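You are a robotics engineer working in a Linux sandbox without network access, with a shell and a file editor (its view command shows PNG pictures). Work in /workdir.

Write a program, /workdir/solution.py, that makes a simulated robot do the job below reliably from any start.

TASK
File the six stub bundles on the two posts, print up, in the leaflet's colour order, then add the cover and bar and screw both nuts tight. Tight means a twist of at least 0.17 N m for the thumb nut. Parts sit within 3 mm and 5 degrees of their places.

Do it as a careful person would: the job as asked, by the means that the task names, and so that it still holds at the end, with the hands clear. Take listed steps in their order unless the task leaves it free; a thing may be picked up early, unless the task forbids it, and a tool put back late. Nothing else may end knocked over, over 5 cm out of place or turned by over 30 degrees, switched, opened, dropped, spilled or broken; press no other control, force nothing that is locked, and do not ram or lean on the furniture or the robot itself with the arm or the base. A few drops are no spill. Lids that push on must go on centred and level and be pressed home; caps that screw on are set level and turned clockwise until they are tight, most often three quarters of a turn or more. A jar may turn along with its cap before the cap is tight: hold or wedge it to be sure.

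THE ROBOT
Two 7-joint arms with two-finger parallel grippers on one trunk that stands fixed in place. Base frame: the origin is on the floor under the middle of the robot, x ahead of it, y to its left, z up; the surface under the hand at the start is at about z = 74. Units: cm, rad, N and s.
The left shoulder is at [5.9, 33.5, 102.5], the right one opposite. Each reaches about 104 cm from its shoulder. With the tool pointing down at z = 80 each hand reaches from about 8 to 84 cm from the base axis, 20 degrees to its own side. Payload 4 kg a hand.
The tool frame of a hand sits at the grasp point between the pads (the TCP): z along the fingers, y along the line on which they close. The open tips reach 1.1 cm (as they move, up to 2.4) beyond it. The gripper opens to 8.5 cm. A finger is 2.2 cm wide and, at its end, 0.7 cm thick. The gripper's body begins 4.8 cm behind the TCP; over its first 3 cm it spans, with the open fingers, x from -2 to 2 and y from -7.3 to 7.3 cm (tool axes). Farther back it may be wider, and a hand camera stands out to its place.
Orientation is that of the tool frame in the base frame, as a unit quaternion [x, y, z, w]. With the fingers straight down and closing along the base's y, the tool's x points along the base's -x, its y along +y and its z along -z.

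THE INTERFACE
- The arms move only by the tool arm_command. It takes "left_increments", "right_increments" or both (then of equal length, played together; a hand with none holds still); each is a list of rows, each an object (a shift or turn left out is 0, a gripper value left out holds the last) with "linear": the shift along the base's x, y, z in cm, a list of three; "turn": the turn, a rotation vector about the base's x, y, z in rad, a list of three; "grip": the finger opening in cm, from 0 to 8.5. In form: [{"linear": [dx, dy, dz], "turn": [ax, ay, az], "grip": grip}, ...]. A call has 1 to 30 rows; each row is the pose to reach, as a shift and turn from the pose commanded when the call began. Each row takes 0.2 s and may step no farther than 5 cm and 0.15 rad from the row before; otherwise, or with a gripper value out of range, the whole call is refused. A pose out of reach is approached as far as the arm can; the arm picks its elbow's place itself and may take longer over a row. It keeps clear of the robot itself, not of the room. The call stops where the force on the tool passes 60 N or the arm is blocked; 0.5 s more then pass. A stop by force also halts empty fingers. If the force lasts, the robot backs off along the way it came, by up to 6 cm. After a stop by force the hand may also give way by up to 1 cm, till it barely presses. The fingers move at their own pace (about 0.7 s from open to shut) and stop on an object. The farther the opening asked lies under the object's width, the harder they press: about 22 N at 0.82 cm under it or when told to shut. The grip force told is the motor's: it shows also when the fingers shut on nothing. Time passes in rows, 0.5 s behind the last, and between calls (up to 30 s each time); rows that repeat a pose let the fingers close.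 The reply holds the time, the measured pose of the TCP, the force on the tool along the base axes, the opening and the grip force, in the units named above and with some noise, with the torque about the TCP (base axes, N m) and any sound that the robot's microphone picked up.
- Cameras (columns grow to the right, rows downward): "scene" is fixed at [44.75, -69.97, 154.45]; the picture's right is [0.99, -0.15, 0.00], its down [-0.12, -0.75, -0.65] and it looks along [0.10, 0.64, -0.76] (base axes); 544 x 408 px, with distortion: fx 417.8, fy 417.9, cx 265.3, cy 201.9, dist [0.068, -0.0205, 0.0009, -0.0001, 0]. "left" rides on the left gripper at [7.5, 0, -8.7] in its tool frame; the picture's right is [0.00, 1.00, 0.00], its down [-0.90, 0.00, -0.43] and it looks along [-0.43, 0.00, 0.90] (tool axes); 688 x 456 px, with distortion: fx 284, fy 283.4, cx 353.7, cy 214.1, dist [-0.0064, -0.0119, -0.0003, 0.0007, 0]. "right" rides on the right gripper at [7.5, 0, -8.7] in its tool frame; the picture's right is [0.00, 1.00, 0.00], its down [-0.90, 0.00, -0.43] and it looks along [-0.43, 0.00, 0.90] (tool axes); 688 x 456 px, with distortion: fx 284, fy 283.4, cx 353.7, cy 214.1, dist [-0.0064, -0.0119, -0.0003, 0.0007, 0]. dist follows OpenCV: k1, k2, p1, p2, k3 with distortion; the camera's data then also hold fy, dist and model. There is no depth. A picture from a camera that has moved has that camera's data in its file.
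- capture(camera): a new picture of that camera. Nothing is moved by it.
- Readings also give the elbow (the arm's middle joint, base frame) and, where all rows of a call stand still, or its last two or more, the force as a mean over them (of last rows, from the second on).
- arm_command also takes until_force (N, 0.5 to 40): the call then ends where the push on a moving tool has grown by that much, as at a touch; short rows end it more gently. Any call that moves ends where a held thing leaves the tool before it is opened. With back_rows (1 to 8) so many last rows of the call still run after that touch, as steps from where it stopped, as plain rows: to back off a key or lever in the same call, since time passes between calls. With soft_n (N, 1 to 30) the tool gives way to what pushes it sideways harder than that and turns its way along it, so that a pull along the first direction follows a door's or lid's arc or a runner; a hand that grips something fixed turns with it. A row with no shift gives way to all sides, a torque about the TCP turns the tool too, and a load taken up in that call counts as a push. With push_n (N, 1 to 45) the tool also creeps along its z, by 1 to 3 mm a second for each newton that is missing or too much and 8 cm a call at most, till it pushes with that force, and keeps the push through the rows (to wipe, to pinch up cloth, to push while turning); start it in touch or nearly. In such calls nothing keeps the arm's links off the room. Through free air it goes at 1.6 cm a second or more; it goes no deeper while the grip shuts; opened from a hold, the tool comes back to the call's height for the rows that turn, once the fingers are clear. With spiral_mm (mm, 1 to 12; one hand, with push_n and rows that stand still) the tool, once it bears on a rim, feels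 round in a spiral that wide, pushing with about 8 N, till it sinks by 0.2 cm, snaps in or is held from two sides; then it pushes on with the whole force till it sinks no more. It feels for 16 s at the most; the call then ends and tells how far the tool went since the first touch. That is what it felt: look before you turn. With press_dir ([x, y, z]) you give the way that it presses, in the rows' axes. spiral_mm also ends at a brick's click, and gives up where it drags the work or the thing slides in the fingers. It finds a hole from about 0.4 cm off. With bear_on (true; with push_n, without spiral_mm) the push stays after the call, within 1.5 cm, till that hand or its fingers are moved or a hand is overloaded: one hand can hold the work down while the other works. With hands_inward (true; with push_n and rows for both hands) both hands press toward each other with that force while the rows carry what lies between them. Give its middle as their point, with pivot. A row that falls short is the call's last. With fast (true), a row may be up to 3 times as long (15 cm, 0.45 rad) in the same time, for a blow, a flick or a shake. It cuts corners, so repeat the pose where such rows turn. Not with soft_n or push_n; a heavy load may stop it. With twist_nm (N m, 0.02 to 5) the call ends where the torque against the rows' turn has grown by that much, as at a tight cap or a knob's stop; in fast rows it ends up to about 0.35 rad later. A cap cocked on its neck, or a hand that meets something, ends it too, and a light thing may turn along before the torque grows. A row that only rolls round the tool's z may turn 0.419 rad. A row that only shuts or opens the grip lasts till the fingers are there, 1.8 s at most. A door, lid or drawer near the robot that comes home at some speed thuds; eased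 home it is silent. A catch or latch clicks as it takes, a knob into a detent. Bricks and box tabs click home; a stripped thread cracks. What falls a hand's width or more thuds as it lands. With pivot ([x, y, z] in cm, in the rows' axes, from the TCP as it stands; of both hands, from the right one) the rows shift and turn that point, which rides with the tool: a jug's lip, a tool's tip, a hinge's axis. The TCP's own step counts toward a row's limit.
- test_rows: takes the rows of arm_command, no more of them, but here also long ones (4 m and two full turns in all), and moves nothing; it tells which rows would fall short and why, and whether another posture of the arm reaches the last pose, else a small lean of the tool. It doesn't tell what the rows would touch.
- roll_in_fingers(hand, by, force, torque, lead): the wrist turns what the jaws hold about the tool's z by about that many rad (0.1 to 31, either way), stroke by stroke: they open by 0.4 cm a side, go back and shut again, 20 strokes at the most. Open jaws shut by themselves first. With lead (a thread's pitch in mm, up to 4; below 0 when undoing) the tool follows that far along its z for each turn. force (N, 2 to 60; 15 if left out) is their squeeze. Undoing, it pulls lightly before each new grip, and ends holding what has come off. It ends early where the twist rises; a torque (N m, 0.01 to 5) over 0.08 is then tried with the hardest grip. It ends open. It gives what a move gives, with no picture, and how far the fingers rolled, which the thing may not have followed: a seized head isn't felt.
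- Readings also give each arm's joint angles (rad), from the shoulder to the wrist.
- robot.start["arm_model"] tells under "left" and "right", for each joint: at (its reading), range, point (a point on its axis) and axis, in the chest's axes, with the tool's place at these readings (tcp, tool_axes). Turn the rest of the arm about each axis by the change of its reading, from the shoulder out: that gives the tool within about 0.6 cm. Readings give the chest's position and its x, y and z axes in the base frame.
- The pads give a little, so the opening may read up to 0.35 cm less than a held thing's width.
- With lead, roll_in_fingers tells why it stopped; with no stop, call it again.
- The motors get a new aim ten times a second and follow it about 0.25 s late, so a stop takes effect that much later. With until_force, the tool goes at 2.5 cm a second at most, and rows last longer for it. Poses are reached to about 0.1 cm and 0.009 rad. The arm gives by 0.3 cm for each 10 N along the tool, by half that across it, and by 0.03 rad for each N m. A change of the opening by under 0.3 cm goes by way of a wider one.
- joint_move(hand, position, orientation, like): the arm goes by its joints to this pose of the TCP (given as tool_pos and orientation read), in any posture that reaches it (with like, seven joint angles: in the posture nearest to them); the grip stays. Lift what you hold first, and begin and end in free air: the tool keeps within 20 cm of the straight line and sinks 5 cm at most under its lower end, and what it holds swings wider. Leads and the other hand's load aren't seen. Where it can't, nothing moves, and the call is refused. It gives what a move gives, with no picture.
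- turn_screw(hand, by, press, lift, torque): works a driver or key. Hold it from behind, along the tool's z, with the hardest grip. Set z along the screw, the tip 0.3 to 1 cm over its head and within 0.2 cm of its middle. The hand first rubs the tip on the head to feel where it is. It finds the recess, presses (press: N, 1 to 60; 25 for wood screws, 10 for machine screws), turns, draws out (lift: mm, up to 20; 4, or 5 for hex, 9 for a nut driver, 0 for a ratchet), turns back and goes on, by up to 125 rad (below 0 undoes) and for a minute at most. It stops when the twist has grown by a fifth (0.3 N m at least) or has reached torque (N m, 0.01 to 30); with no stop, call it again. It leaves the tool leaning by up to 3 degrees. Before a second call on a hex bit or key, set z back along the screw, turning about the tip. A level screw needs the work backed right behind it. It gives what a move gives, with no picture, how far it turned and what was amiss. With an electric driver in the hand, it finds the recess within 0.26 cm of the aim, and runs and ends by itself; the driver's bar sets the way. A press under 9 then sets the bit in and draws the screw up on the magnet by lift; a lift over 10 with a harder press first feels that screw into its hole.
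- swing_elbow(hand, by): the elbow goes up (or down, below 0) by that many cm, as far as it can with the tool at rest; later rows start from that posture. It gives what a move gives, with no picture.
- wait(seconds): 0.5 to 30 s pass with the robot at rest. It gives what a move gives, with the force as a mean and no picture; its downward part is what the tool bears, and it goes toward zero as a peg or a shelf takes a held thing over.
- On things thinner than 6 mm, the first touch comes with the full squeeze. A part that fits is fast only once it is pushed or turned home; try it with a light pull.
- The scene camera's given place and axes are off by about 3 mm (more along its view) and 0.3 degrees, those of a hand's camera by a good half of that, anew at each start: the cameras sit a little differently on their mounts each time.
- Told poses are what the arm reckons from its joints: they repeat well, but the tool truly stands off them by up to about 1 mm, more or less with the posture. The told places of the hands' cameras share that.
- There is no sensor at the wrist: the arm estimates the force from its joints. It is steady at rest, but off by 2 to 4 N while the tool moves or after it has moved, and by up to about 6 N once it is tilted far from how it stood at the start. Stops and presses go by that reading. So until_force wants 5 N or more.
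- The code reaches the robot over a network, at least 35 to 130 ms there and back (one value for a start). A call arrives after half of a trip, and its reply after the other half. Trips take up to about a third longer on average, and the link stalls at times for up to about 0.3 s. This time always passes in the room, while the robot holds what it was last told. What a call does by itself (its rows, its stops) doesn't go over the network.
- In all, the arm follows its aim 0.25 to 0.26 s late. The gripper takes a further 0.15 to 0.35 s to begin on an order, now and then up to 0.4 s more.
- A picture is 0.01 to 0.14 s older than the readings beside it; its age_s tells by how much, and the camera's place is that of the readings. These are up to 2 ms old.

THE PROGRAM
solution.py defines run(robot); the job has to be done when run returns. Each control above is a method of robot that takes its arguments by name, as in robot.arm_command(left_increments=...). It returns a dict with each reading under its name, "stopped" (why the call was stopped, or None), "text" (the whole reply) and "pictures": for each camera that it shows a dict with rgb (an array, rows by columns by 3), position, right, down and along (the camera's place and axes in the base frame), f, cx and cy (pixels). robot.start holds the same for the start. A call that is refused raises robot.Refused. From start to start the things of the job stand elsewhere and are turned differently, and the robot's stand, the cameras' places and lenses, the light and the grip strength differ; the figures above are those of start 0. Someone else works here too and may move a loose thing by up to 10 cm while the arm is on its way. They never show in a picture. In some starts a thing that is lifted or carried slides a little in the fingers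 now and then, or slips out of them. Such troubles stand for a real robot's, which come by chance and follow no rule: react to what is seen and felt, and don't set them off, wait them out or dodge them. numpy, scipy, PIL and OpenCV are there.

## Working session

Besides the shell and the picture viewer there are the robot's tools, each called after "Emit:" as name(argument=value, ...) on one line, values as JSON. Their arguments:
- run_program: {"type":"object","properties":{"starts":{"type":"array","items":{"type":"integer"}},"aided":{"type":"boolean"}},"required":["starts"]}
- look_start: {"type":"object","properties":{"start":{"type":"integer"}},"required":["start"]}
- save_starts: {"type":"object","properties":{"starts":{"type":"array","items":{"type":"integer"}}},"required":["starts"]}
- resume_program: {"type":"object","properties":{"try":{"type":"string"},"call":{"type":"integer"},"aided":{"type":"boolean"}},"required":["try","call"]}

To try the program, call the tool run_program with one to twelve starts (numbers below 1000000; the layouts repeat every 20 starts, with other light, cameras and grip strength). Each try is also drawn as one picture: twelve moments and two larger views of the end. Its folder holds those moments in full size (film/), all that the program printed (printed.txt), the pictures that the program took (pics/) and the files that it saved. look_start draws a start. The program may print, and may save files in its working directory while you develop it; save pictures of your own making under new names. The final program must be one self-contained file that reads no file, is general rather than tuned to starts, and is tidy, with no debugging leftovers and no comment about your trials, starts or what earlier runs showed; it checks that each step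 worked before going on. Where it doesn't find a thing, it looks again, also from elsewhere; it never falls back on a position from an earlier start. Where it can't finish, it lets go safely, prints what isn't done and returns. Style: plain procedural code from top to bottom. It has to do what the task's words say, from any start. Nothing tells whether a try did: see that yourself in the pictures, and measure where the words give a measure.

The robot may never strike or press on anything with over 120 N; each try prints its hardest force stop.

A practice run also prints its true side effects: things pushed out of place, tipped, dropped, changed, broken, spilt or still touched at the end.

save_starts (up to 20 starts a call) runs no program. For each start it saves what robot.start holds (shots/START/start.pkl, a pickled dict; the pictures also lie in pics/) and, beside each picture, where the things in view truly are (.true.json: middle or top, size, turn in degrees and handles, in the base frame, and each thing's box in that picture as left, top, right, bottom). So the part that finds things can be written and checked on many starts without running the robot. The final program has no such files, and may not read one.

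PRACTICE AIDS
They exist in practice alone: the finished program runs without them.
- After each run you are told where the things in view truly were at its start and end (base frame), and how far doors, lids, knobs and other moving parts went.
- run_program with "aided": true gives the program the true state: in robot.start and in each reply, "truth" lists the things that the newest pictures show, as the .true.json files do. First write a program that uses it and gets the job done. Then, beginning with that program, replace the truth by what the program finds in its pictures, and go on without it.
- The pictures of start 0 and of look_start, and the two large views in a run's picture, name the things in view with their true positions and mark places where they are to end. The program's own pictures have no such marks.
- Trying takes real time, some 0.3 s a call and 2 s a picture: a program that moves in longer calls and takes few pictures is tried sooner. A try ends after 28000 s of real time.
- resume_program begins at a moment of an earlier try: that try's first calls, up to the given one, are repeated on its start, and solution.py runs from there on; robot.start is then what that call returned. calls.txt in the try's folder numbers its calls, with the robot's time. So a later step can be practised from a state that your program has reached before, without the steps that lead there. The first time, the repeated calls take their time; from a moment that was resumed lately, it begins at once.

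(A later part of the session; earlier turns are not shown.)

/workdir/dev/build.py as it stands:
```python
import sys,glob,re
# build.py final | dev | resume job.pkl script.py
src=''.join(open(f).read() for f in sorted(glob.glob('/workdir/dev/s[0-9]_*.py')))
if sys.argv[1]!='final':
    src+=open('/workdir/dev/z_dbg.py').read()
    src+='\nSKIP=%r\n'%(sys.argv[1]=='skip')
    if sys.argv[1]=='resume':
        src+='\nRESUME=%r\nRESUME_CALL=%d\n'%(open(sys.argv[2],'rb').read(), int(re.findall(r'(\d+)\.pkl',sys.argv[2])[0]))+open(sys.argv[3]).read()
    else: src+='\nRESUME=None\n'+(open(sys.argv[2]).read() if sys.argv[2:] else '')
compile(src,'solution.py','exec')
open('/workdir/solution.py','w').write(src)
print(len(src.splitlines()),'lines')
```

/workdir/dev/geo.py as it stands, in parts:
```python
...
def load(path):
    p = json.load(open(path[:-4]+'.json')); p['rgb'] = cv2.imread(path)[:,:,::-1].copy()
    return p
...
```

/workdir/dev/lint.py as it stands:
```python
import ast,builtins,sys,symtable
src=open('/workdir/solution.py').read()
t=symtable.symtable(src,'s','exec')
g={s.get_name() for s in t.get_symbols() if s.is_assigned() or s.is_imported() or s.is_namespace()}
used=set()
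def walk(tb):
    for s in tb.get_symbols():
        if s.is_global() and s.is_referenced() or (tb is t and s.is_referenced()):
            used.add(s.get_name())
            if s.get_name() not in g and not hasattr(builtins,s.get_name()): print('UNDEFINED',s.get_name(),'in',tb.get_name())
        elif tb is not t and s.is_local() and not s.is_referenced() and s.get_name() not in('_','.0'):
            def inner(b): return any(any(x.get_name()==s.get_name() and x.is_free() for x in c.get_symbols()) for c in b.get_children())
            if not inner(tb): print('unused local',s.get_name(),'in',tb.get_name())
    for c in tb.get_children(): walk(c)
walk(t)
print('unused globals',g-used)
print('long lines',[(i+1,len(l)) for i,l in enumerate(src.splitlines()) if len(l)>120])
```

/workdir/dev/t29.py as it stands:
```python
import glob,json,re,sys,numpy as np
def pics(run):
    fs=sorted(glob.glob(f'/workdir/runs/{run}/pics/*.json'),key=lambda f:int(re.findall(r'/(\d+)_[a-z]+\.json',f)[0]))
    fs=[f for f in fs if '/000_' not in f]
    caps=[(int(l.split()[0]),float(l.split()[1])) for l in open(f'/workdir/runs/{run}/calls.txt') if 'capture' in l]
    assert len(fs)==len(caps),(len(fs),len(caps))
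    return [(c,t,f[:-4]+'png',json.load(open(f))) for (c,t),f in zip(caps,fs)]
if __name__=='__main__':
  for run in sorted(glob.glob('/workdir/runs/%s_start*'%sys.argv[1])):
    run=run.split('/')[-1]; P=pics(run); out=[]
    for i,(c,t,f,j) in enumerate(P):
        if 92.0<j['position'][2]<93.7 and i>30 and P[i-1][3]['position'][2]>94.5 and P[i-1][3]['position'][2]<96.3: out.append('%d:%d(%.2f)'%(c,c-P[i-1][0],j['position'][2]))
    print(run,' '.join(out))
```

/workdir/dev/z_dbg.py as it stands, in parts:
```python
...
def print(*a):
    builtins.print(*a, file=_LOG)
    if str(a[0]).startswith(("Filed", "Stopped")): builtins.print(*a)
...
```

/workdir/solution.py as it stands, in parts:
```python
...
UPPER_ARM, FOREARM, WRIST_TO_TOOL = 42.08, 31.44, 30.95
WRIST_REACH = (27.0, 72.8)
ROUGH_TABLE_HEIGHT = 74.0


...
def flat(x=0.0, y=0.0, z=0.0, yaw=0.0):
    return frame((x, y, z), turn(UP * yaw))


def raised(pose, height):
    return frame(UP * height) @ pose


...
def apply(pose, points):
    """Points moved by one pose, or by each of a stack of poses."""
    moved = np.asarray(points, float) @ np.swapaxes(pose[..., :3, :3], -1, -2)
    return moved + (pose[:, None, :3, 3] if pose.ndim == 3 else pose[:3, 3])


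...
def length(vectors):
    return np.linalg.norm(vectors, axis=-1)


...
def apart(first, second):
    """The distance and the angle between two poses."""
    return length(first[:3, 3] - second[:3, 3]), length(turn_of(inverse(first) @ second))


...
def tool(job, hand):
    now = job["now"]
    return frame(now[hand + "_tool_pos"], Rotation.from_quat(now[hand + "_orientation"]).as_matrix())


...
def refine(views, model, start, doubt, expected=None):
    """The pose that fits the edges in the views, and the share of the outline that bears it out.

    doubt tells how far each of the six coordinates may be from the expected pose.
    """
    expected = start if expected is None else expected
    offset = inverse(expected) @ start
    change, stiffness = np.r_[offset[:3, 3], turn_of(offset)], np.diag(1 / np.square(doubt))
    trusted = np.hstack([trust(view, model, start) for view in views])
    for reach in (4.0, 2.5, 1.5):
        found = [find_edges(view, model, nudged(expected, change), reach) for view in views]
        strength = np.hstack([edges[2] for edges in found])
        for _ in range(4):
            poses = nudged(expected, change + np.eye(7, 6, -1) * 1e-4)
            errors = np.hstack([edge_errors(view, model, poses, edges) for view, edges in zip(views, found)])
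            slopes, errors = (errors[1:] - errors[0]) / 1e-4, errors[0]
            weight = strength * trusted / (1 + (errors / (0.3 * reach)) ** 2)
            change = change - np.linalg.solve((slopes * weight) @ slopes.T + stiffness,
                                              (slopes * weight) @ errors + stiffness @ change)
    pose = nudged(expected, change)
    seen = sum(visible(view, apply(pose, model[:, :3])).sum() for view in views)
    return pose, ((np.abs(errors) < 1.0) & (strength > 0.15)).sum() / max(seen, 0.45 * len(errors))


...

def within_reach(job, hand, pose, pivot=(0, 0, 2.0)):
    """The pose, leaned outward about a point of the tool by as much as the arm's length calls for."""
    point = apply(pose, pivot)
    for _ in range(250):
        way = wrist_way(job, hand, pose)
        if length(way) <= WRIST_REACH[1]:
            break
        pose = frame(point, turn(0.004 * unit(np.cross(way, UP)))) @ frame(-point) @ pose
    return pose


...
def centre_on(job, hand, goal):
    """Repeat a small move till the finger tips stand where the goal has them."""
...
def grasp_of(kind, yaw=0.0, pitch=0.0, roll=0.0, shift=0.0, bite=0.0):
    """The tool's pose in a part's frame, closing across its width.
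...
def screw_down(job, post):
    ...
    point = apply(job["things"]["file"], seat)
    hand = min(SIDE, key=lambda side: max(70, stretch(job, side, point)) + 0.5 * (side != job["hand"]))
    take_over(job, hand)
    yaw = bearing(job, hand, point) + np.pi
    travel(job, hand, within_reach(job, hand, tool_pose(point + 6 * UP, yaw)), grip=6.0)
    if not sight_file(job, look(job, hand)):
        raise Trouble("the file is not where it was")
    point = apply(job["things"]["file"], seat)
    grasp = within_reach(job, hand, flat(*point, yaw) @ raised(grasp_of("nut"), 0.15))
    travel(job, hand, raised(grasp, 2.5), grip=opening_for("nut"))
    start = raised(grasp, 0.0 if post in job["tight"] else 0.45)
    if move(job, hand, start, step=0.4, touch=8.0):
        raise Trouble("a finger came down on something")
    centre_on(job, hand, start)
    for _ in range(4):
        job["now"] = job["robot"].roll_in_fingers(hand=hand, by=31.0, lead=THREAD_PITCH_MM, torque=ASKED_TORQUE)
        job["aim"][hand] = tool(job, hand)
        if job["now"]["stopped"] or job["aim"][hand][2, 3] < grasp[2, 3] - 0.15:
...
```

Emit:
resume_program(try="035_start261", call=415)

```text
start 261: the program ran to its end; ended at 840 s after 5 calls; force stops 0; side effects: none; picture: runs/038_start261/film.png
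truly, at the start (base frame, cm): two-post bill file middle [72.0, -9.6, 78.4], turned 168.0 degrees; blue stub bundle middle [34.5, -34.0, 74.4], turned 37.0 degrees; yellow stub bundle middle [56.9, 11.9, 74.4], turned -86.0 degrees; orange stub bundle middle [68.5, -23.9, 74.4], turned -33.0 degrees; green stub bundle middle [59.9, 32.3, 74.4], turned -66.0 degrees; pink stub bundle middle [43.4, 12.4, 74.4], turned -75.0 degrees; purple stub bundle middle [46.0, -9.2, 74.4], turned -161.0 degrees; red file cover middle [71.6, 15.8, 75.3], turned -96.0 degrees; clamp bar middle [78.6, 15.0, 75.4], turned -96.0 degrees; thumb nut middle [57.8, -39.6, 74.7], turned 72.0 degrees; thumb nut middle [69.6, -37.8, 74.7], turned -121.0 degrees; cover rest middle [74.4, 15.5, 74.6], turned -96.0 degrees
truly, at the end (base frame, cm): two-post bill file middle [71.9, -9.7, 78.4], turned 168.0 degrees; blue stub bundle middle [72.0, -9.7, 75.8], turned 168.0 degrees; yellow stub bundle middle [72.0, -9.6, 76.7], turned 167.0 degrees; orange stub bundle middle [71.9, -9.6, 77.6], turned 168.0 degrees; green stub bundle middle [72.0, -9.7, 78.5], turned 168.0 degrees; pink stub bundle middle [72.0, -9.6, 79.4], turned 167.0 degrees; purple stub bundle middle [71.9, -9.6, 80.3], turned 168.0 degrees; red file cover middle [71.9, -9.6, 80.9], turned 168.0 degrees; clamp bar middle [71.5, -11.2, 81.3], turned 168.0 degrees; thumb nut middle [68.2, -10.5, 82.7], turned 84.0 degrees; thumb nut middle [75.0, -12.0, 82.2], turned -87.0 degrees; filing leaflet middle [93.8, -7.9, 87.3], turned -90.0 degrees; cover rest middle [74.4, 15.5, 74.6], turned -96.0 degrees
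{'stopped': None, 'time_s': 641.1, 'right_tool_pos': [74.92, -11.99, 84.69], 'right_orientation': [0.989, 0.148, 0.018, -0.004], 'right_joint angles': [0.248, 1.23, -0.272, 0.393, 0.255, 1.494, -0.056]}
{'stopped': None, 'time_s': 703.9, 'right_tool_pos': [75.1, -11.94, 84.44], 'right_orientation': [-0.319, 0.948, -0.007, 0.017], 'right_joint angles': [0.337, 1.236, 0.239, 0.367, -0.213, 1.515, -2.745], 'fingers rolled': 15.359, 'strokes': 6}
{'stopped': None, 'time_s': 775.1, 'right_tool_pos': [75.02, -11.97, 84.18], 'right_orientation': [-0.316, 0.949, -0.01, 0.008], 'right_joint angles': [0.337, 1.267, 0.269, 0.3, -0.237, 1.566, -2.758], 'fingers rolled': 15.708, 'strokes': 6}
{'stopped': 'the twist at the wrist rose to the torque asked for', 'time_s': 839.8, 'right_tool_pos': [74.95, -11.91, 84.05], 'right_orientation': [0.835, -0.55, 0.01, 0.005], 'right_joint angles': [0.319, 1.299, 0.152, 0.23, -0.124, 1.609, -1.45], 'fingers rolled': 8.517, 'strokes': 7}
```

```bash
cd /workdir; cp dev/final_034.py solution.py
```

```text
(no output)
```

```bash
cd /workdir/dev; python - <<'E'
import glob,re
def sub(old,new):
    hits=[f for f in glob.glob('s?_*.py') if old in open(f).read()]
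    assert len(hits)==1,(old,hits)
    t=open(hits[0]).read(); assert t.count(old)==1
    open(hits[0],'w').write(t.replace(old,new))
sub("WRIST_REACH = (27.0, 72.8)\n","WRIST_REACH = (27.0, 72.8)\nSPARE_REACH = 0.7\n")
sub("def within_reach(job, hand, pose, pivot=(0, 0, 2.0)):","def within_reach(job, hand, pose, pivot=(0, 0, 2.0), spare=0.0):")
sub("        if length(way) <= WRIST_REACH[1]:\n","        if length(way) <= WRIST_REACH[1] - spare:\n")
sub('''raised(grasp_of("nut"), 0.15))\n''','''raised(grasp_of("nut"), 0.15), spare=SPARE_REACH)\n''')
sub('''    for _ in range(4):
        job["now"] = job["robot"].roll_in_fingers(''','''    for _ in range(4):
        # Rolling draws the tool upright, which would straighten an arm that is near the end of its reach.
        leaned = within_reach(job, hand, tool(job, hand), spare=SPARE_REACH)
        if apart(leaned, tool(job, hand))[1] > 0.01:
            centre_on(job, hand, leaned)
        job["now"] = job["robot"].roll_in_fingers(''')
E
python build.py final; python lint.py | grep -v "unused local"; diff final_034.py ../solution.py; python - <<'E'
import json,glob,pickle,numpy as np,importlib.util
s=importlib.util.spec_from_file_location('s','/workdir/solution.py'); m=importlib.util.module_from_spec(s); s.loader.exec_module(m)
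res={}; shown=False
for d in glob.glob('/workdir/shots/*'):
    n=int(d.split('/')[-1])
    st=pickle.load(open(d+'/start.pkl','rb'))
    sh={h:np.add(st["chest position"], list(st["arm_model"][h]["point"][0][:2]) + [0.0]) for h in m.SIDE}
    for f in glob.glob(d+'/**/*.true.json',recursive=True):
        t=json.load(open(f)); t=t if isinstance(t,list) else t.get('things',t)
        q=[x for x in t if 'bill file' in x['name']]
        if q:
            q=q[0]
            if not shown: print(q); shown=True
            k=[k for k in q if 'yaw' in k or 'deg' in k][0]
            c=[q[k] for k in q if k in('middle','centre','center','pos','position')][0]
            P=m.flat(*c,np.radians(q[k]))
            pts=[m.apply(P,(*p,0)) for p in m.POSTS]
            res.setdefault(n%20,[]).append(round(max(min(np.hypot(np.linalg.norm((p-sh[h])[:2]),84.5+m.WRIST_TO_TOOL-sh[h][2]) for h in sh) for p in pts),1)); break
print({k:(float(min(res[k])),float(max(res[k]))) for k in sorted(res)})
E
ls ../runs | sed 's/.*start//' | sort -n | uniq | awk '$1>263' | tr '\n' ' '
```

```text
1879 lines
unused globals {'run'}
long lines []
46a47
> SPARE_REACH = 0.7
728c729
< def within_reach(job, hand, pose, pivot=(0, 0, 2.0)):
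---
> def within_reach(job, hand, pose, pivot=(0, 0, 2.0), spare=0.0):
733c734
<         if length(way) <= WRIST_REACH[1]:
---
>         if length(way) <= WRIST_REACH[1] - spare:
1715c1716
<     grasp = within_reach(job, hand, flat(*point, yaw) @ raised(grasp_of("nut"), 0.15))
---
>     grasp = within_reach(job, hand, flat(*point, yaw) @ raised(grasp_of("nut"), 0.15), spare=SPARE_REACH)
1721a1723,1726
>         # Rolling draws the tool upright, which would straighten an arm that is near the end of its reach.
>         leaned = within_reach(job, hand, tool(job, hand), spare=SPARE_REACH)
>         if apart(leaned, tool(job, hand))[1] > 0.01:
>             centre_on(job, hand, leaned)
{'name': 'two-post bill file', 'centre': [41.0, 14.6, 78.4], 'size': [18.0, 8.5, 8.8], 'yaw': -171.0, 'tilt': 0, 'foot_top_z': [74.0, 82.8], 'box': [160, 166, 226, 208]}
{0: (54.6, 54.6), 1: (73.4, 73.4), 2: (50.7, 50.7), 3: (45.2, 45.2), 4: (67.7, 67.7), 5: (73.7, 73.7), 6: (45.1, 45.1), 7: (65.8, 65.8), 8: (64.3, 64.3), 9: (70.5, 70.5), 10: (73.4, 73.5), 11: (69.2, 69.3), 12: (70.3, 70.3), 13: (68.1, 68.1), 14: (67.5, 67.5), 15: (73.2, 73.2), 16: (50.0, 50.0), 17: (67.6, 67.6), 18: (60.4, 60.4), 19: (65.1, 65.1)}
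20253 31415 43023 50321 88881 98765 141417 271838 400015 512340 555556 662602 731449 777714 864252 909102 
```

Emit:
run_program(starts=[281,285,290,295,289,292,287,481301,372305,263310,154315,945325])

```text
start 281: the program ran to its end; ended at 1042 s after 424 calls; force stops 0; side effects: none; picture: runs/039_start281/film.png
truly, at the start (base frame, cm): two-post bill file middle [72.0, -9.6, 78.4], turned 168.0 degrees; blue stub bundle middle [34.5, -34.0, 74.4], turned 37.0 degrees; yellow stub bundle middle [56.9, 11.9, 74.4], turned -86.0 degrees; orange stub bundle middle [68.5, -23.9, 74.4], turned -33.0 degrees; green stub bundle middle [59.9, 32.3, 74.4], turned -66.0 degrees; pink stub bundle middle [43.4, 12.4, 74.4], turned -75.0 degrees; purple stub bundle middle [46.0, -9.2, 74.4], turned -161.0 degrees; red file cover middle [71.6, 15.8, 75.3], turned -96.0 degrees; clamp bar middle [78.6, 15.0, 75.4], turned -96.0 degrees; thumb nut middle [57.8, -39.6, 74.7], turned 72.0 degrees; thumb nut middle [69.6, -37.8, 74.7], turned -121.0 degrees
truly, at the end (base frame, cm): two-post bill file middle [72.0, -9.6, 78.4], turned 168.0 degrees; blue stub bundle middle [72.1, -9.6, 75.8], turned 168.0 degrees; yellow stub bundle middle [72.1, -9.6, 76.7], turned 168.0 degrees; orange stub bundle middle [72.1, -9.6, 77.6], turned 168.0 degrees; green stub bundle middle [72.0, -9.6, 78.5], turned 169.0 degrees; pink stub bundle middle [72.0, -9.6, 79.4], turned 169.0 degrees; purple stub bundle middle [72.0, -9.6, 80.3], turned 168.0 degrees; red file cover middle [72.0, -9.7, 80.9], turned 169.0 degrees; clamp bar middle [71.7, -11.2, 81.3], turned 168.0 degrees; thumb nut middle [68.2, -10.5, 82.2], turned -146.0 degrees; thumb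 nut middle [75.1, -11.9, 82.2], turned -114.0 degrees
Filed blue, yellow, orange, green, pink, purple, the cover and the bar; both nuts are tight.

start 285: the program ran to its end; ended at 1167 s after 462 calls; force stops 0; side effects: none; picture: runs/039_start285/film.png
truly, at the start (base frame, cm): two-post bill file middle [70.2, -7.8, 78.4], turned -24.0 degrees; blue stub bundle middle [66.2, -57.9, 74.4], turned -99.0 degrees; yellow stub bundle middle [65.5, 13.2, 74.4], turned -77.0 degrees; orange stub bundle middle [66.7, -33.9, 74.4], turned -85.0 degrees; green stub bundle middle [53.3, 34.9, 74.4], turned -1.0 degrees; pink stub bundle middle [50.6, 4.6, 74.4], turned -177.0 degrees; purple stub bundle middle [46.9, -17.1, 74.4], turned -74.0 degrees; red file cover middle [75.7, 16.8, 75.3], turned -89.0 degrees; clamp bar middle [82.8, 17.0, 75.4], turned -89.0 degrees; thumb nut middle [75.6, -22.5, 74.7], turned 55.0 degrees; thumb nut middle [77.2, -33.0, 74.7], turned 49.0 degrees
truly, at the end (base frame, cm): two-post bill file middle [70.3, -7.7, 78.4], turned -24.0 degrees; blue stub bundle middle [70.3, -7.7, 75.8], turned -24.0 degrees; yellow stub bundle middle [70.2, -7.8, 76.7], turned -24.0 degrees; orange stub bundle middle [70.3, -7.7, 77.6], turned -24.0 degrees; green stub bundle middle [70.3, -7.7, 78.5], turned -24.0 degrees; pink stub bundle middle [70.4, -7.7, 79.4], turned -24.0 degrees; purple stub bundle middle [70.2, -7.7, 80.3], turned -24.0 degrees; red file cover middle [70.3, -7.7, 80.9], turned -24.0 degrees; clamp bar middle [70.9, -6.3, 81.3], turned 156.0 degrees; thumb nut middle [67.7, -4.9, 82.2], turned -56.0 degrees; thumb nut middle [74.1, -7.7, 82.2], turned -158.0 degrees
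cover: it left the fingers
cover: it left the fingers
bar: it left the fingers
Filed blue, yellow, orange, green, pink, purple, the cover and the bar; both nuts are tight.

start 290: the program ran to its end; ended at 982 s after 371 calls; force stops 0; side effects: none; picture: runs/039_start290/film.png
truly, at the start (base frame, cm): two-post bill file middle [69.8, -6.6, 78.4], turned -166.0 degrees; blue stub bundle middle [45.2, -21.8, 74.4], turned -86.0 degrees; yellow stub bundle middle [62.9, 14.8, 74.4], turned -91.0 degrees; orange stub bundle middle [75.6, -42.1, 74.4], turned -125.0 degrees; green stub bundle middle [63.1, 34.0, 74.4], turned -81.0 degrees; pink stub bundle middle [53.1, 7.7, 74.4], turned 100.0 degrees; purple stub bundle middle [62.8, -30.0, 74.4], turned -80.0 degrees; red file cover middle [71.7, 17.0, 75.3], turned -90.0 degrees; clamp bar middle [78.8, 17.0, 75.4], turned -90.0 degrees; thumb nut middle [76.9, 5.3, 74.7], turned 61.0 degrees; thumb nut middle [76.4, -24.3, 74.7], turned 97.0 degrees
truly, at the end (base frame, cm): two-post bill file middle [69.8, -6.7, 78.4], turned -166.0 degrees; blue stub bundle middle [69.9, -6.6, 75.8], turned -166.0 degrees; yellow stub bundle middle [69.7, -6.6, 76.7], turned -166.0 degrees; orange stub bundle middle [69.8, -6.7, 77.6], turned -166.0 degrees; green stub bundle middle [69.9, -6.7, 78.5], turned -166.0 degrees; pink stub bundle middle [69.9, -6.7, 79.4], turned -167.0 degrees; purple stub bundle middle [69.8, -6.7, 80.3], turned -167.0 degrees; red file cover middle [69.8, -6.7, 80.9], turned -166.0 degrees; clamp bar middle [70.2, -8.1, 81.3], turned -166.0 degrees; thumb nut middle [66.8, -9.1, 82.2], turned -126.0 degrees
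yellow: the fingers did not close on it
Filed blue, yellow, orange, green, pink, purple, the cover and the bar; both nuts are tight.

start 295: the program ran to its end; ended at 954 s after 349 calls; force stops 0; side effects: none; picture: runs/039_start295/film.png
truly, at the start (base frame, cm): two-post bill file middle [70.7, 3.2, 78.4], turned 30.0 degrees; blue stub bundle middle [43.0, -29.0, 74.4], turned 164.0 degrees; yellow stub bundle middle [74.1, 35.8, 74.4], turned -171.0 degrees; orange stub bundle middle [70.1, -23.5, 74.4], turned 65.0 degrees; green stub bundle middle [43.7, 28.1, 74.4], turned 166.0 degrees; pink stub bundle middle [48.0, 14.0, 74.4], turned -166.0 degrees; purple stub bundle middle [47.7, -7.4, 74.4], turned 14.0 degrees; red file cover middle [73.6, 21.5, 75.3], turned -103.0 degrees; clamp bar middle [80.5, 20.0, 75.4], turned -103.0 degrees; thumb nut middle [58.4, -15.4, 74.7], turned 135.0 degrees; thumb nut middle [59.1, -31.7, 74.7], turned 175.0 degrees
truly, at the end (base frame, cm): two-post bill file middle [70.7, 3.2, 78.4], turned 30.0 degrees; blue stub bundle middle [70.7, 3.1, 75.8], turned 30.0 degrees; yellow stub bundle middle [70.7, 3.2, 76.7], turned 30.0 degrees; orange stub bundle middle [70.8, 3.1, 77.6], turned 30.0 degrees; green stub bundle middle [70.7, 3.2, 78.5], turned 30.0 degrees; pink stub bundle middle [70.7, 3.1, 79.4], turned 30.0 degrees; purple stub bundle middle [70.6, 3.1, 80.3], turned 29.0 degrees; red file cover middle [70.7, 3.2, 80.9], turned 30.0 degrees; clamp bar middle [69.9, 4.5, 81.3], turned -150.0 degrees; thumb nut middle [72.9, 6.3, 82.2], turned -63.0 degrees
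Filed blue, yellow, orange, green, pink, purple, the cover and the bar; both nuts are tight.

start 289: the program ran to its end; ended at 1098 s after 441 calls; force stops 0; side effects: none; picture: runs/039_start289/film.png
truly, at the start (base frame, cm): two-post bill file middle [70.0, -12.6, 78.4], turned -80.0 degrees; blue stub bundle middle [44.6, -45.1, 74.4], turned 179.0 degrees; yellow stub bundle middle [49.8, -13.7, 74.4], turned 158.0 degrees; orange stub bundle middle [70.3, -43.5, 74.4], turned -80.0 degrees; green stub bundle middle [71.7, 31.1, 74.4], turned 144.0 degrees; pink stub bundle middle [64.8, 7.3, 74.4], turned -84.0 degrees; purple stub bundle middle [60.1, -37.2, 74.4], turned -95.0 degrees; red file cover middle [82.2, 11.1, 75.3], turned -123.0 degrees; clamp bar middle [88.1, 7.2, 75.4], turned -123.0 degrees; thumb nut middle [52.8, -28.4, 74.7], turned 33.0 degrees; thumb nut middle [56.5, -23.8, 74.7], turned 176.0 degrees
truly, at the end (base frame, cm): two-post bill file middle [70.0, -12.6, 78.4], turned -81.0 degrees; blue stub bundle middle [70.1, -12.6, 75.8], turned -81.0 degrees; yellow stub bundle middle [70.0, -12.6, 76.7], turned -80.0 degrees; orange stub bundle middle [70.1, -12.6, 77.6], turned -80.0 degrees; green stub bundle middle [70.1, -12.6, 78.5], turned -81.0 degrees; pink stub bundle middle [70.0, -12.6, 79.4], turned -80.0 degrees; purple stub bundle middle [70.0, -12.6, 80.3], turned -80.0 degrees; red file cover middle [70.1, -12.6, 80.9], turned -81.0 degrees; clamp bar middle [71.6, -12.4, 81.3], turned -80.0 degrees; thumb nut middle [72.2, -15.8, 82.2], turned -128.0 degrees; thumb nut middle [71.0, -8.9, 82.2], turned 72.0 degrees
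yellow: it left the fingers
pink: it slid in the fingers
Filed blue, yellow, orange, green, pink, purple, the cover and the bar; both nuts are tight.

start 292: the program ran to its end; ended at 908 s after 322 calls; force stops 0; side effects: none; picture: runs/039_start292/film.png
truly, at the start (base frame, cm): two-post bill file middle [65.6, -6.5, 78.4], turned -7.0 degrees; blue stub bundle middle [67.6, -20.8, 74.4], turned -146.0 degrees; yellow stub bundle middle [54.8, 17.0, 74.4], turned 109.0 degrees; orange stub bundle middle [57.1, -41.1, 74.4], turned 101.0 degrees; green stub bundle middle [79.6, 27.7, 74.4], turned -159.0 degrees; pink stub bundle middle [40.0, 33.0, 74.4], turned 124.0 degrees; purple stub bundle middle [42.8, -17.9, 74.4], turned 27.0 degrees; red file cover middle [71.7, 12.0, 75.3], turned -90.0 degrees; clamp bar middle [78.8, 12.0, 75.4], turned -90.0 degrees; thumb nut middle [69.4, -53.5, 74.7], turned -148.0 degrees; thumb nut middle [67.5, -33.5, 74.7], turned 130.0 degrees; cover rest middle [74.5, 12.0, 74.6], turned -90.0 degrees
truly, at the end (base frame, cm): two-post bill file middle [65.6, -6.5, 78.4], turned -8.0 degrees; blue stub bundle middle [65.7, -6.5, 75.8], turned -7.0 degrees; yellow stub bundle middle [65.6, -6.5, 76.7], turned -8.0 degrees; orange stub bundle middle [65.6, -6.4, 77.6], turned -7.0 degrees; green stub bundle middle [65.6, -6.5, 78.5], turned -7.0 degrees; pink stub bundle middle [65.6, -6.5, 79.4], turned -7.0 degrees; purple stub bundle middle [65.6, -6.4, 80.3], turned -8.0 degrees; red file cover middle [65.5, -6.5, 80.9], turned -8.0 degrees; clamp bar middle [65.8, -4.9, 81.3], turned -8.0 degrees; thumb nut middle [62.3, -4.4, 82.2], turned 155.0 degrees; thumb nut middle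 [69.3, -5.3, 82.2], turned -19.0 degrees
Filed blue, yellow, orange, green, pink, purple, the cover and the bar; both nuts are tight.

start 287: the program ran to its end; ended at 1163 s after 467 calls; force stops 0; side effects: none; picture: runs/039_start287/film.png
truly, at the start (base frame, cm): two-post bill file middle [61.5, -5.6, 78.4], turned -81.0 degrees; blue stub bundle middle [41.0, -38.1, 74.4], turned 6.0 degrees; yellow stub bundle middle [61.2, 13.8, 74.4], turned -81.0 degrees; orange stub bundle middle [48.6, -1.9, 74.4], turned -97.0 degrees; green stub bundle middle [70.3, 39.8, 74.4], turned 52.0 degrees; pink stub bundle middle [41.2, 32.6, 74.4], turned 3.0 degrees; purple stub bundle middle [37.7, -20.5, 74.4], turned 4.0 degrees; red file cover middle [72.1, 22.1, 75.3], turned -98.0 degrees; clamp bar middle [79.1, 21.1, 75.4], turned -98.0 degrees; thumb nut middle [51.7, -22.3, 74.7], turned -142.0 degrees; thumb nut middle [61.2, -19.1, 74.7], turned -61.0 degrees
truly, at the end (base frame, cm): two-post bill file middle [61.6, -5.5, 78.4], turned -81.0 degrees; blue stub bundle middle [61.6, -5.5, 75.8], turned -81.0 degrees; yellow stub bundle middle [61.6, -5.5, 76.7], turned -81.0 degrees; orange stub bundle middle [61.5, -5.5, 77.6], turned -81.0 degrees; green stub bundle middle [61.6, -5.6, 78.5], turned -81.0 degrees; pink stub bundle middle [61.6, -5.5, 79.4], turned -81.0 degrees; purple stub bundle middle [61.6, -5.5, 80.3], turned -81.0 degrees; red file cover middle [61.6, -5.6, 80.9], turned -82.0 degrees; clamp bar middle [63.2, -5.2, 81.3], turned -82.0 degrees; thumb nut middle [62.6, -1.8, 82.2], turned 110.0 degrees; thumb nut middle [63.7, -8.7, 82.2], turned 128.0 degrees
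blue: it slid in the fingers
orange: it left the fingers
purple: it left the fingers
cover: it left the fingers
Filed blue, yellow, orange, green, pink, purple, the cover and the bar; both nuts are tight.

start 481301: the program ran to its end; ended at 1234 s after 466 calls; force stops 0; side effects: none; picture: runs/039_start481301/film.png
truly, at the start (base frame, cm): two-post bill file middle [72.0, -9.6, 78.4], turned 168.0 degrees; blue stub bundle middle [34.5, -34.0, 74.4], turned 37.0 degrees; yellow stub bundle middle [56.9, 11.9, 74.4], turned -86.0 degrees; orange stub bundle middle [68.5, -23.9, 74.4], turned -33.0 degrees; green stub bundle middle [59.9, 32.3, 74.4], turned -66.0 degrees; pink stub bundle middle [43.4, 12.4, 74.4], turned -75.0 degrees; purple stub bundle middle [46.0, -9.2, 74.4], turned -161.0 degrees; red file cover middle [71.6, 15.8, 75.3], turned -96.0 degrees; clamp bar middle [78.6, 15.0, 75.4], turned -96.0 degrees; thumb nut middle [57.8, -39.6, 74.7], turned 72.0 degrees; thumb nut middle [69.6, -37.8, 74.7], turned -121.0 degrees
truly, at the end (base frame, cm): two-post bill file middle [72.0, -9.7, 78.4], turned 168.0 degrees; blue stub bundle middle [72.0, -9.6, 75.8], turned 168.0 degrees; yellow stub bundle middle [71.9, -9.7, 76.7], turned 168.0 degrees; orange stub bundle middle [72.1, -9.6, 77.6], turned 168.0 degrees; green stub bundle middle [71.9, -9.6, 78.5], turned 168.0 degrees; pink stub bundle middle [72.0, -9.7, 79.4], turned 167.0 degrees; purple stub bundle middle [72.0, -9.6, 80.3], turned 168.0 degrees; red file cover middle [71.9, -9.6, 80.9], turned 168.0 degrees; clamp bar middle [71.7, -11.2, 81.3], turned 168.0 degrees; thumb nut middle [68.2, -10.5, 82.2], turned -97.0 degrees; thumb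 nut middle [75.1, -11.9, 82.2], turned 130.0 degrees
pink: it left the fingers
second nut: it left the fingers
Filed blue, yellow, orange, green, pink, purple, the cover and the bar; both nuts are tight.

start 372305: the program ran to its end; ended at 1015 s after 386 calls; force stops 0; side effects: none; picture: runs/039_start372305/film.png
truly, at the start (base frame, cm): two-post bill file middle [70.2, -7.8, 78.4], turned -24.0 degrees; blue stub bundle middle [66.2, -57.9, 74.4], turned -99.0 degrees; yellow stub bundle middle [65.5, 13.2, 74.4], turned -77.0 degrees; orange stub bundle middle [66.7, -33.9, 74.4], turned -85.0 degrees; green stub bundle middle [53.3, 34.9, 74.4], turned -1.0 degrees; pink stub bundle middle [50.6, 4.6, 74.4], turned -177.0 degrees; purple stub bundle middle [46.9, -17.1, 74.4], turned -74.0 degrees; red file cover middle [75.7, 16.8, 75.3], turned -89.0 degrees; clamp bar middle [82.8, 17.0, 75.4], turned -89.0 degrees; thumb nut middle [75.6, -22.5, 74.7], turned 55.0 degrees; thumb nut middle [77.2, -33.0, 74.7], turned 49.0 degrees; cover rest middle [78.5, 16.9, 74.6], turned -89.0 degrees
truly, at the end (base frame, cm): two-post bill file middle [70.2, -7.8, 78.4], turned -24.0 degrees; blue stub bundle middle [70.3, -7.7, 75.8], turned -24.0 degrees; yellow stub bundle middle [70.3, -7.9, 76.7], turned -24.0 degrees; orange stub bundle middle [70.2, -7.7, 77.6], turned -23.0 degrees; green stub bundle middle [70.2, -7.7, 78.5], turned -23.0 degrees; pink stub bundle middle [70.3, -7.8, 79.4], turned -24.0 degrees; purple stub bundle middle [70.3, -7.8, 80.3], turned -24.0 degrees; red file cover middle [70.3, -7.8, 80.9], turned -24.0 degrees; clamp bar middle [70.9, -6.3, 81.3], turned 156.0 degrees; thumb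 nut middle [67.7, -4.9, 82.2], turned -56.0 degrees; thumb nut middle [74.1, -7.7, 82.2], turned -143.0 degrees
Filed blue, yellow, orange, green, pink, purple, the cover and the bar; both nuts are tight.

start 263310: the program ran to its end; ended at 1017 s after 375 calls; force stops 0; side effects: none; picture: runs/039_start263310/film.png
truly, at the start (base frame, cm): two-post bill file middle [69.8, -6.6, 78.4], turned -166.0 degrees; blue stub bundle middle [45.2, -21.8, 74.4], turned -86.0 degrees; yellow stub bundle middle [62.9, 14.8, 74.4], turned -91.0 degrees; orange stub bundle middle [75.6, -42.1, 74.4], turned -125.0 degrees; green stub bundle middle [63.1, 34.0, 74.4], turned -81.0 degrees; pink stub bundle middle [53.1, 7.7, 74.4], turned 100.0 degrees; purple stub bundle middle [62.8, -30.0, 74.4], turned -80.0 degrees; red file cover middle [71.7, 17.0, 75.3], turned -90.0 degrees; clamp bar middle [78.8, 17.0, 75.4], turned -90.0 degrees; thumb nut middle [76.9, 5.3, 74.7], turned 61.0 degrees; thumb nut middle [76.4, -24.3, 74.7], turned 97.0 degrees; cover rest middle [74.5, 17.0, 74.6], turned -90.0 degrees
truly, at the end (base frame, cm): two-post bill file middle [69.8, -6.7, 78.4], turned -166.0 degrees; blue stub bundle middle [69.8, -6.7, 75.8], turned -166.0 degrees; yellow stub bundle middle [69.8, -6.7, 76.7], turned -166.0 degrees; orange stub bundle middle [69.8, -6.7, 77.6], turned -166.0 degrees; green stub bundle middle [69.7, -6.7, 78.5], turned -166.0 degrees; pink stub bundle middle [69.7, -6.7, 79.4], turned -166.0 degrees; purple stub bundle middle [69.7, -6.7, 80.3], turned -166.0 degrees; red file cover middle [69.8, -6.6, 80.9], turned -166.0 degrees; clamp bar middle [70.2, -8.2, 81.3], turned -166.0 degrees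; thumb nut middle [66.8, -9.1, 82.2], turned -140.0 degrees
Filed blue, yellow, orange, green, pink, purple, the cover and the bar; both nuts are tight.

start 154315: the program ran to its end; ended at 984 s after 355 calls; force stops 0; side effects: none; picture: runs/039_start154315/film.png
truly, at the start (base frame, cm): two-post bill file middle [70.7, 3.2, 78.4], turned 30.0 degrees; blue stub bundle middle [43.0, -29.0, 74.4], turned 164.0 degrees; yellow stub bundle middle [74.1, 35.8, 74.4], turned -171.0 degrees; orange stub bundle middle [70.1, -23.5, 74.4], turned 65.0 degrees; green stub bundle middle [43.7, 28.1, 74.4], turned 166.0 degrees; pink stub bundle middle [48.0, 14.0, 74.4], turned -166.0 degrees; purple stub bundle middle [47.7, -7.4, 74.4], turned 14.0 degrees; red file cover middle [73.6, 21.5, 75.3], turned -103.0 degrees; clamp bar middle [80.5, 20.0, 75.4], turned -103.0 degrees; thumb nut middle [58.4, -15.4, 74.7], turned 135.0 degrees; thumb nut middle [59.1, -31.7, 74.7], turned 175.0 degrees
truly, at the end (base frame, cm): two-post bill file middle [70.7, 3.2, 78.4], turned 30.0 degrees; blue stub bundle middle [70.7, 3.2, 75.8], turned 30.0 degrees; yellow stub bundle middle [70.7, 3.2, 76.7], turned 30.0 degrees; orange stub bundle middle [70.7, 3.2, 77.6], turned 30.0 degrees; green stub bundle middle [70.7, 3.2, 78.5], turned 30.0 degrees; pink stub bundle middle [70.6, 3.1, 79.4], turned 30.0 degrees; purple stub bundle middle [70.7, 3.2, 80.3], turned 29.0 degrees; red file cover middle [70.6, 3.1, 80.9], turned 30.0 degrees; clamp bar middle [69.8, 4.6, 81.3], turned -151.0 degrees; thumb nut middle [66.8, 2.8, 82.2], turned 15.0 degrees; thumb nut middle [72.9, 6.3, 82.2], turned 75.0 degrees
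bar: it left the fingers
Filed blue, yellow, orange, green, pink, purple, the cover and the bar; both nuts are tight.

start 945325: the program ran to its end; ended at 984 s after 350 calls; force stops 0; side effects: none; picture: runs/039_start945325/film.png
truly, at the start (base frame, cm): two-post bill file middle [70.2, -7.8, 78.4], turned -24.0 degrees; blue stub bundle middle [66.2, -57.9, 74.4], turned -99.0 degrees; yellow stub bundle middle [65.5, 13.2, 74.4], turned -77.0 degrees; orange stub bundle middle [66.7, -33.9, 74.4], turned -85.0 degrees; green stub bundle middle [53.3, 34.9, 74.4], turned -1.0 degrees; pink stub bundle middle [50.6, 4.6, 74.4], turned -177.0 degrees; purple stub bundle middle [46.9, -17.1, 74.4], turned -74.0 degrees; red file cover middle [75.7, 16.8, 75.3], turned -89.0 degrees; clamp bar middle [82.8, 17.0, 75.4], turned -89.0 degrees; thumb nut middle [75.6, -22.5, 74.7], turned 55.0 degrees; thumb nut middle [77.2, -33.0, 74.7], turned 49.0 degrees
truly, at the end (base frame, cm): two-post bill file middle [70.3, -7.7, 78.4], turned -24.0 degrees; blue stub bundle middle [70.3, -7.7, 75.8], turned -24.0 degrees; yellow stub bundle middle [70.3, -7.8, 76.7], turned -24.0 degrees; orange stub bundle middle [70.3, -7.7, 77.6], turned -24.0 degrees; green stub bundle middle [70.2, -7.6, 78.5], turned -24.0 degrees; pink stub bundle middle [70.3, -7.7, 79.4], turned -24.0 degrees; purple stub bundle middle [70.3, -7.7, 80.3], turned -24.0 degrees; red file cover middle [70.3, -7.7, 80.9], turned -24.0 degrees; clamp bar middle [71.0, -6.3, 81.3], turned 156.0 degrees; thumb nut middle [67.7, -4.9, 82.2], turned -50.0 degrees; thumb nut middle [74.1, -7.7, 82.2], turned -109.0 degrees
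Filed blue, yellow, orange, green, pink, purple, the cover and the bar; both nuts are tight.
```

```bash
cd /workdir/dev; cp ../solution.py final_039.py; cmp ../solution.py ../runs/039_start281/solution.py && echo "solution.py = file last run"; python - <<'E'
import glob,cv2,numpy as np
from t29 import pics
ims=[]
for run in sorted(glob.glob('/workdir/runs/039_start*')):
    c,t,f,j=pics(run.split('/')[-1])[-1]
    im=cv2.imread(f)[60:360,150:550].copy(); cv2.putText(im,run.split('start')[-1],(5,18),0,0.6,(0,0,255),2); ims.append(im)
cv2.imwrite('/tmp/last039.png',np.vstack([np.hstack(ims[i:i+4]) for i in range(0,len(ims),4)]))
E
grep -c "left the fingers" ../runs/039_start*/printed.txt; grep -h -v "^Filed" ../runs/039_start*/printed.txt | sed 's/.*: //' | sort | uniq -c
```

```text
solution.py = file last run
../runs/039_start154315/printed.txt:1
../runs/039_start263310/printed.txt:0
../runs/039_start281/printed.txt:0
../runs/039_start285/printed.txt:3
../runs/039_start287/printed.txt:3
../runs/039_start289/printed.txt:1
../runs/039_start290/printed.txt:0
../runs/039_start292/printed.txt:0
../runs/039_start295/printed.txt:0
../runs/039_start372305/printed.txt:0
../runs/039_start481301/printed.txt:2
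../runs/039_start945325/printed.txt:0
     10 it left the fingers
      2 it slid in the fingers
      1 the fingers did not close on it
```

View /tmp/last039.png

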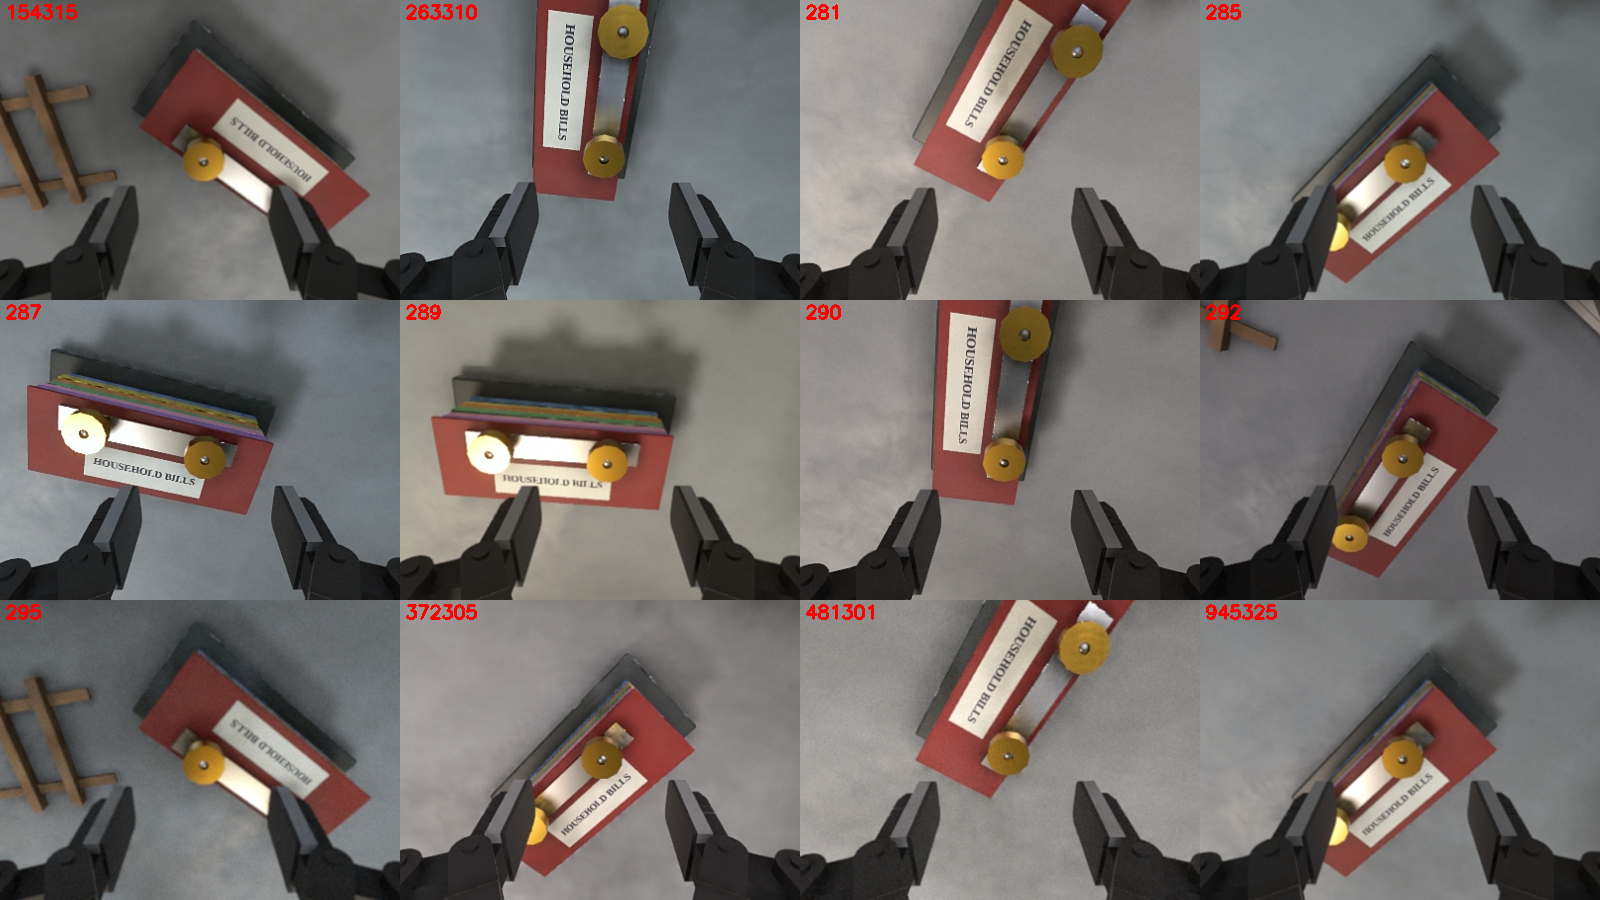

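```bash
cd /workdir/dev; python - <<'E'
import cv2
from t29 import pics
c,t,f,j=pics('039_start295')[-2]; print(c,t)
cv2.imwrite('/tmp/p295.png',cv2.resize(cv2.imread(f)[20:320,150:550],None,fx=2,fy=2,interpolation=cv2.INTER_CUBIC))
E
```

```text
330 902.7
```

View /tmp/p295.png

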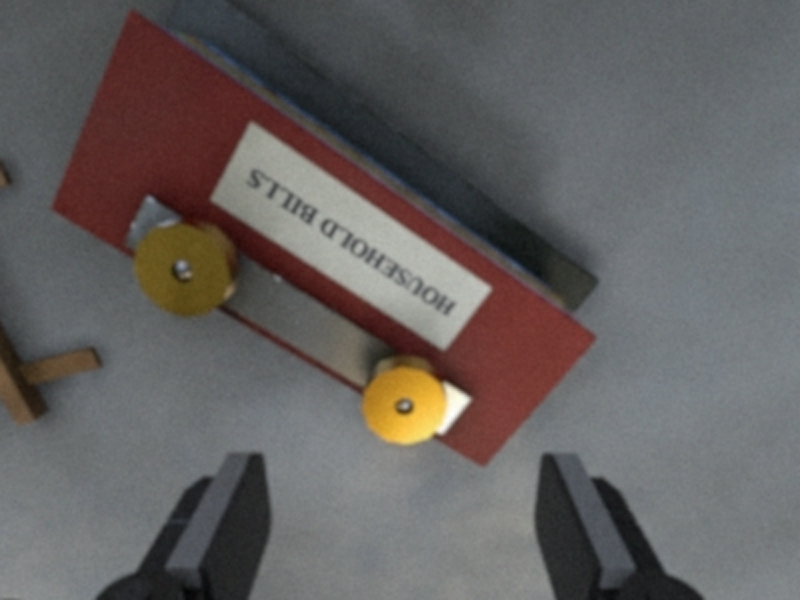

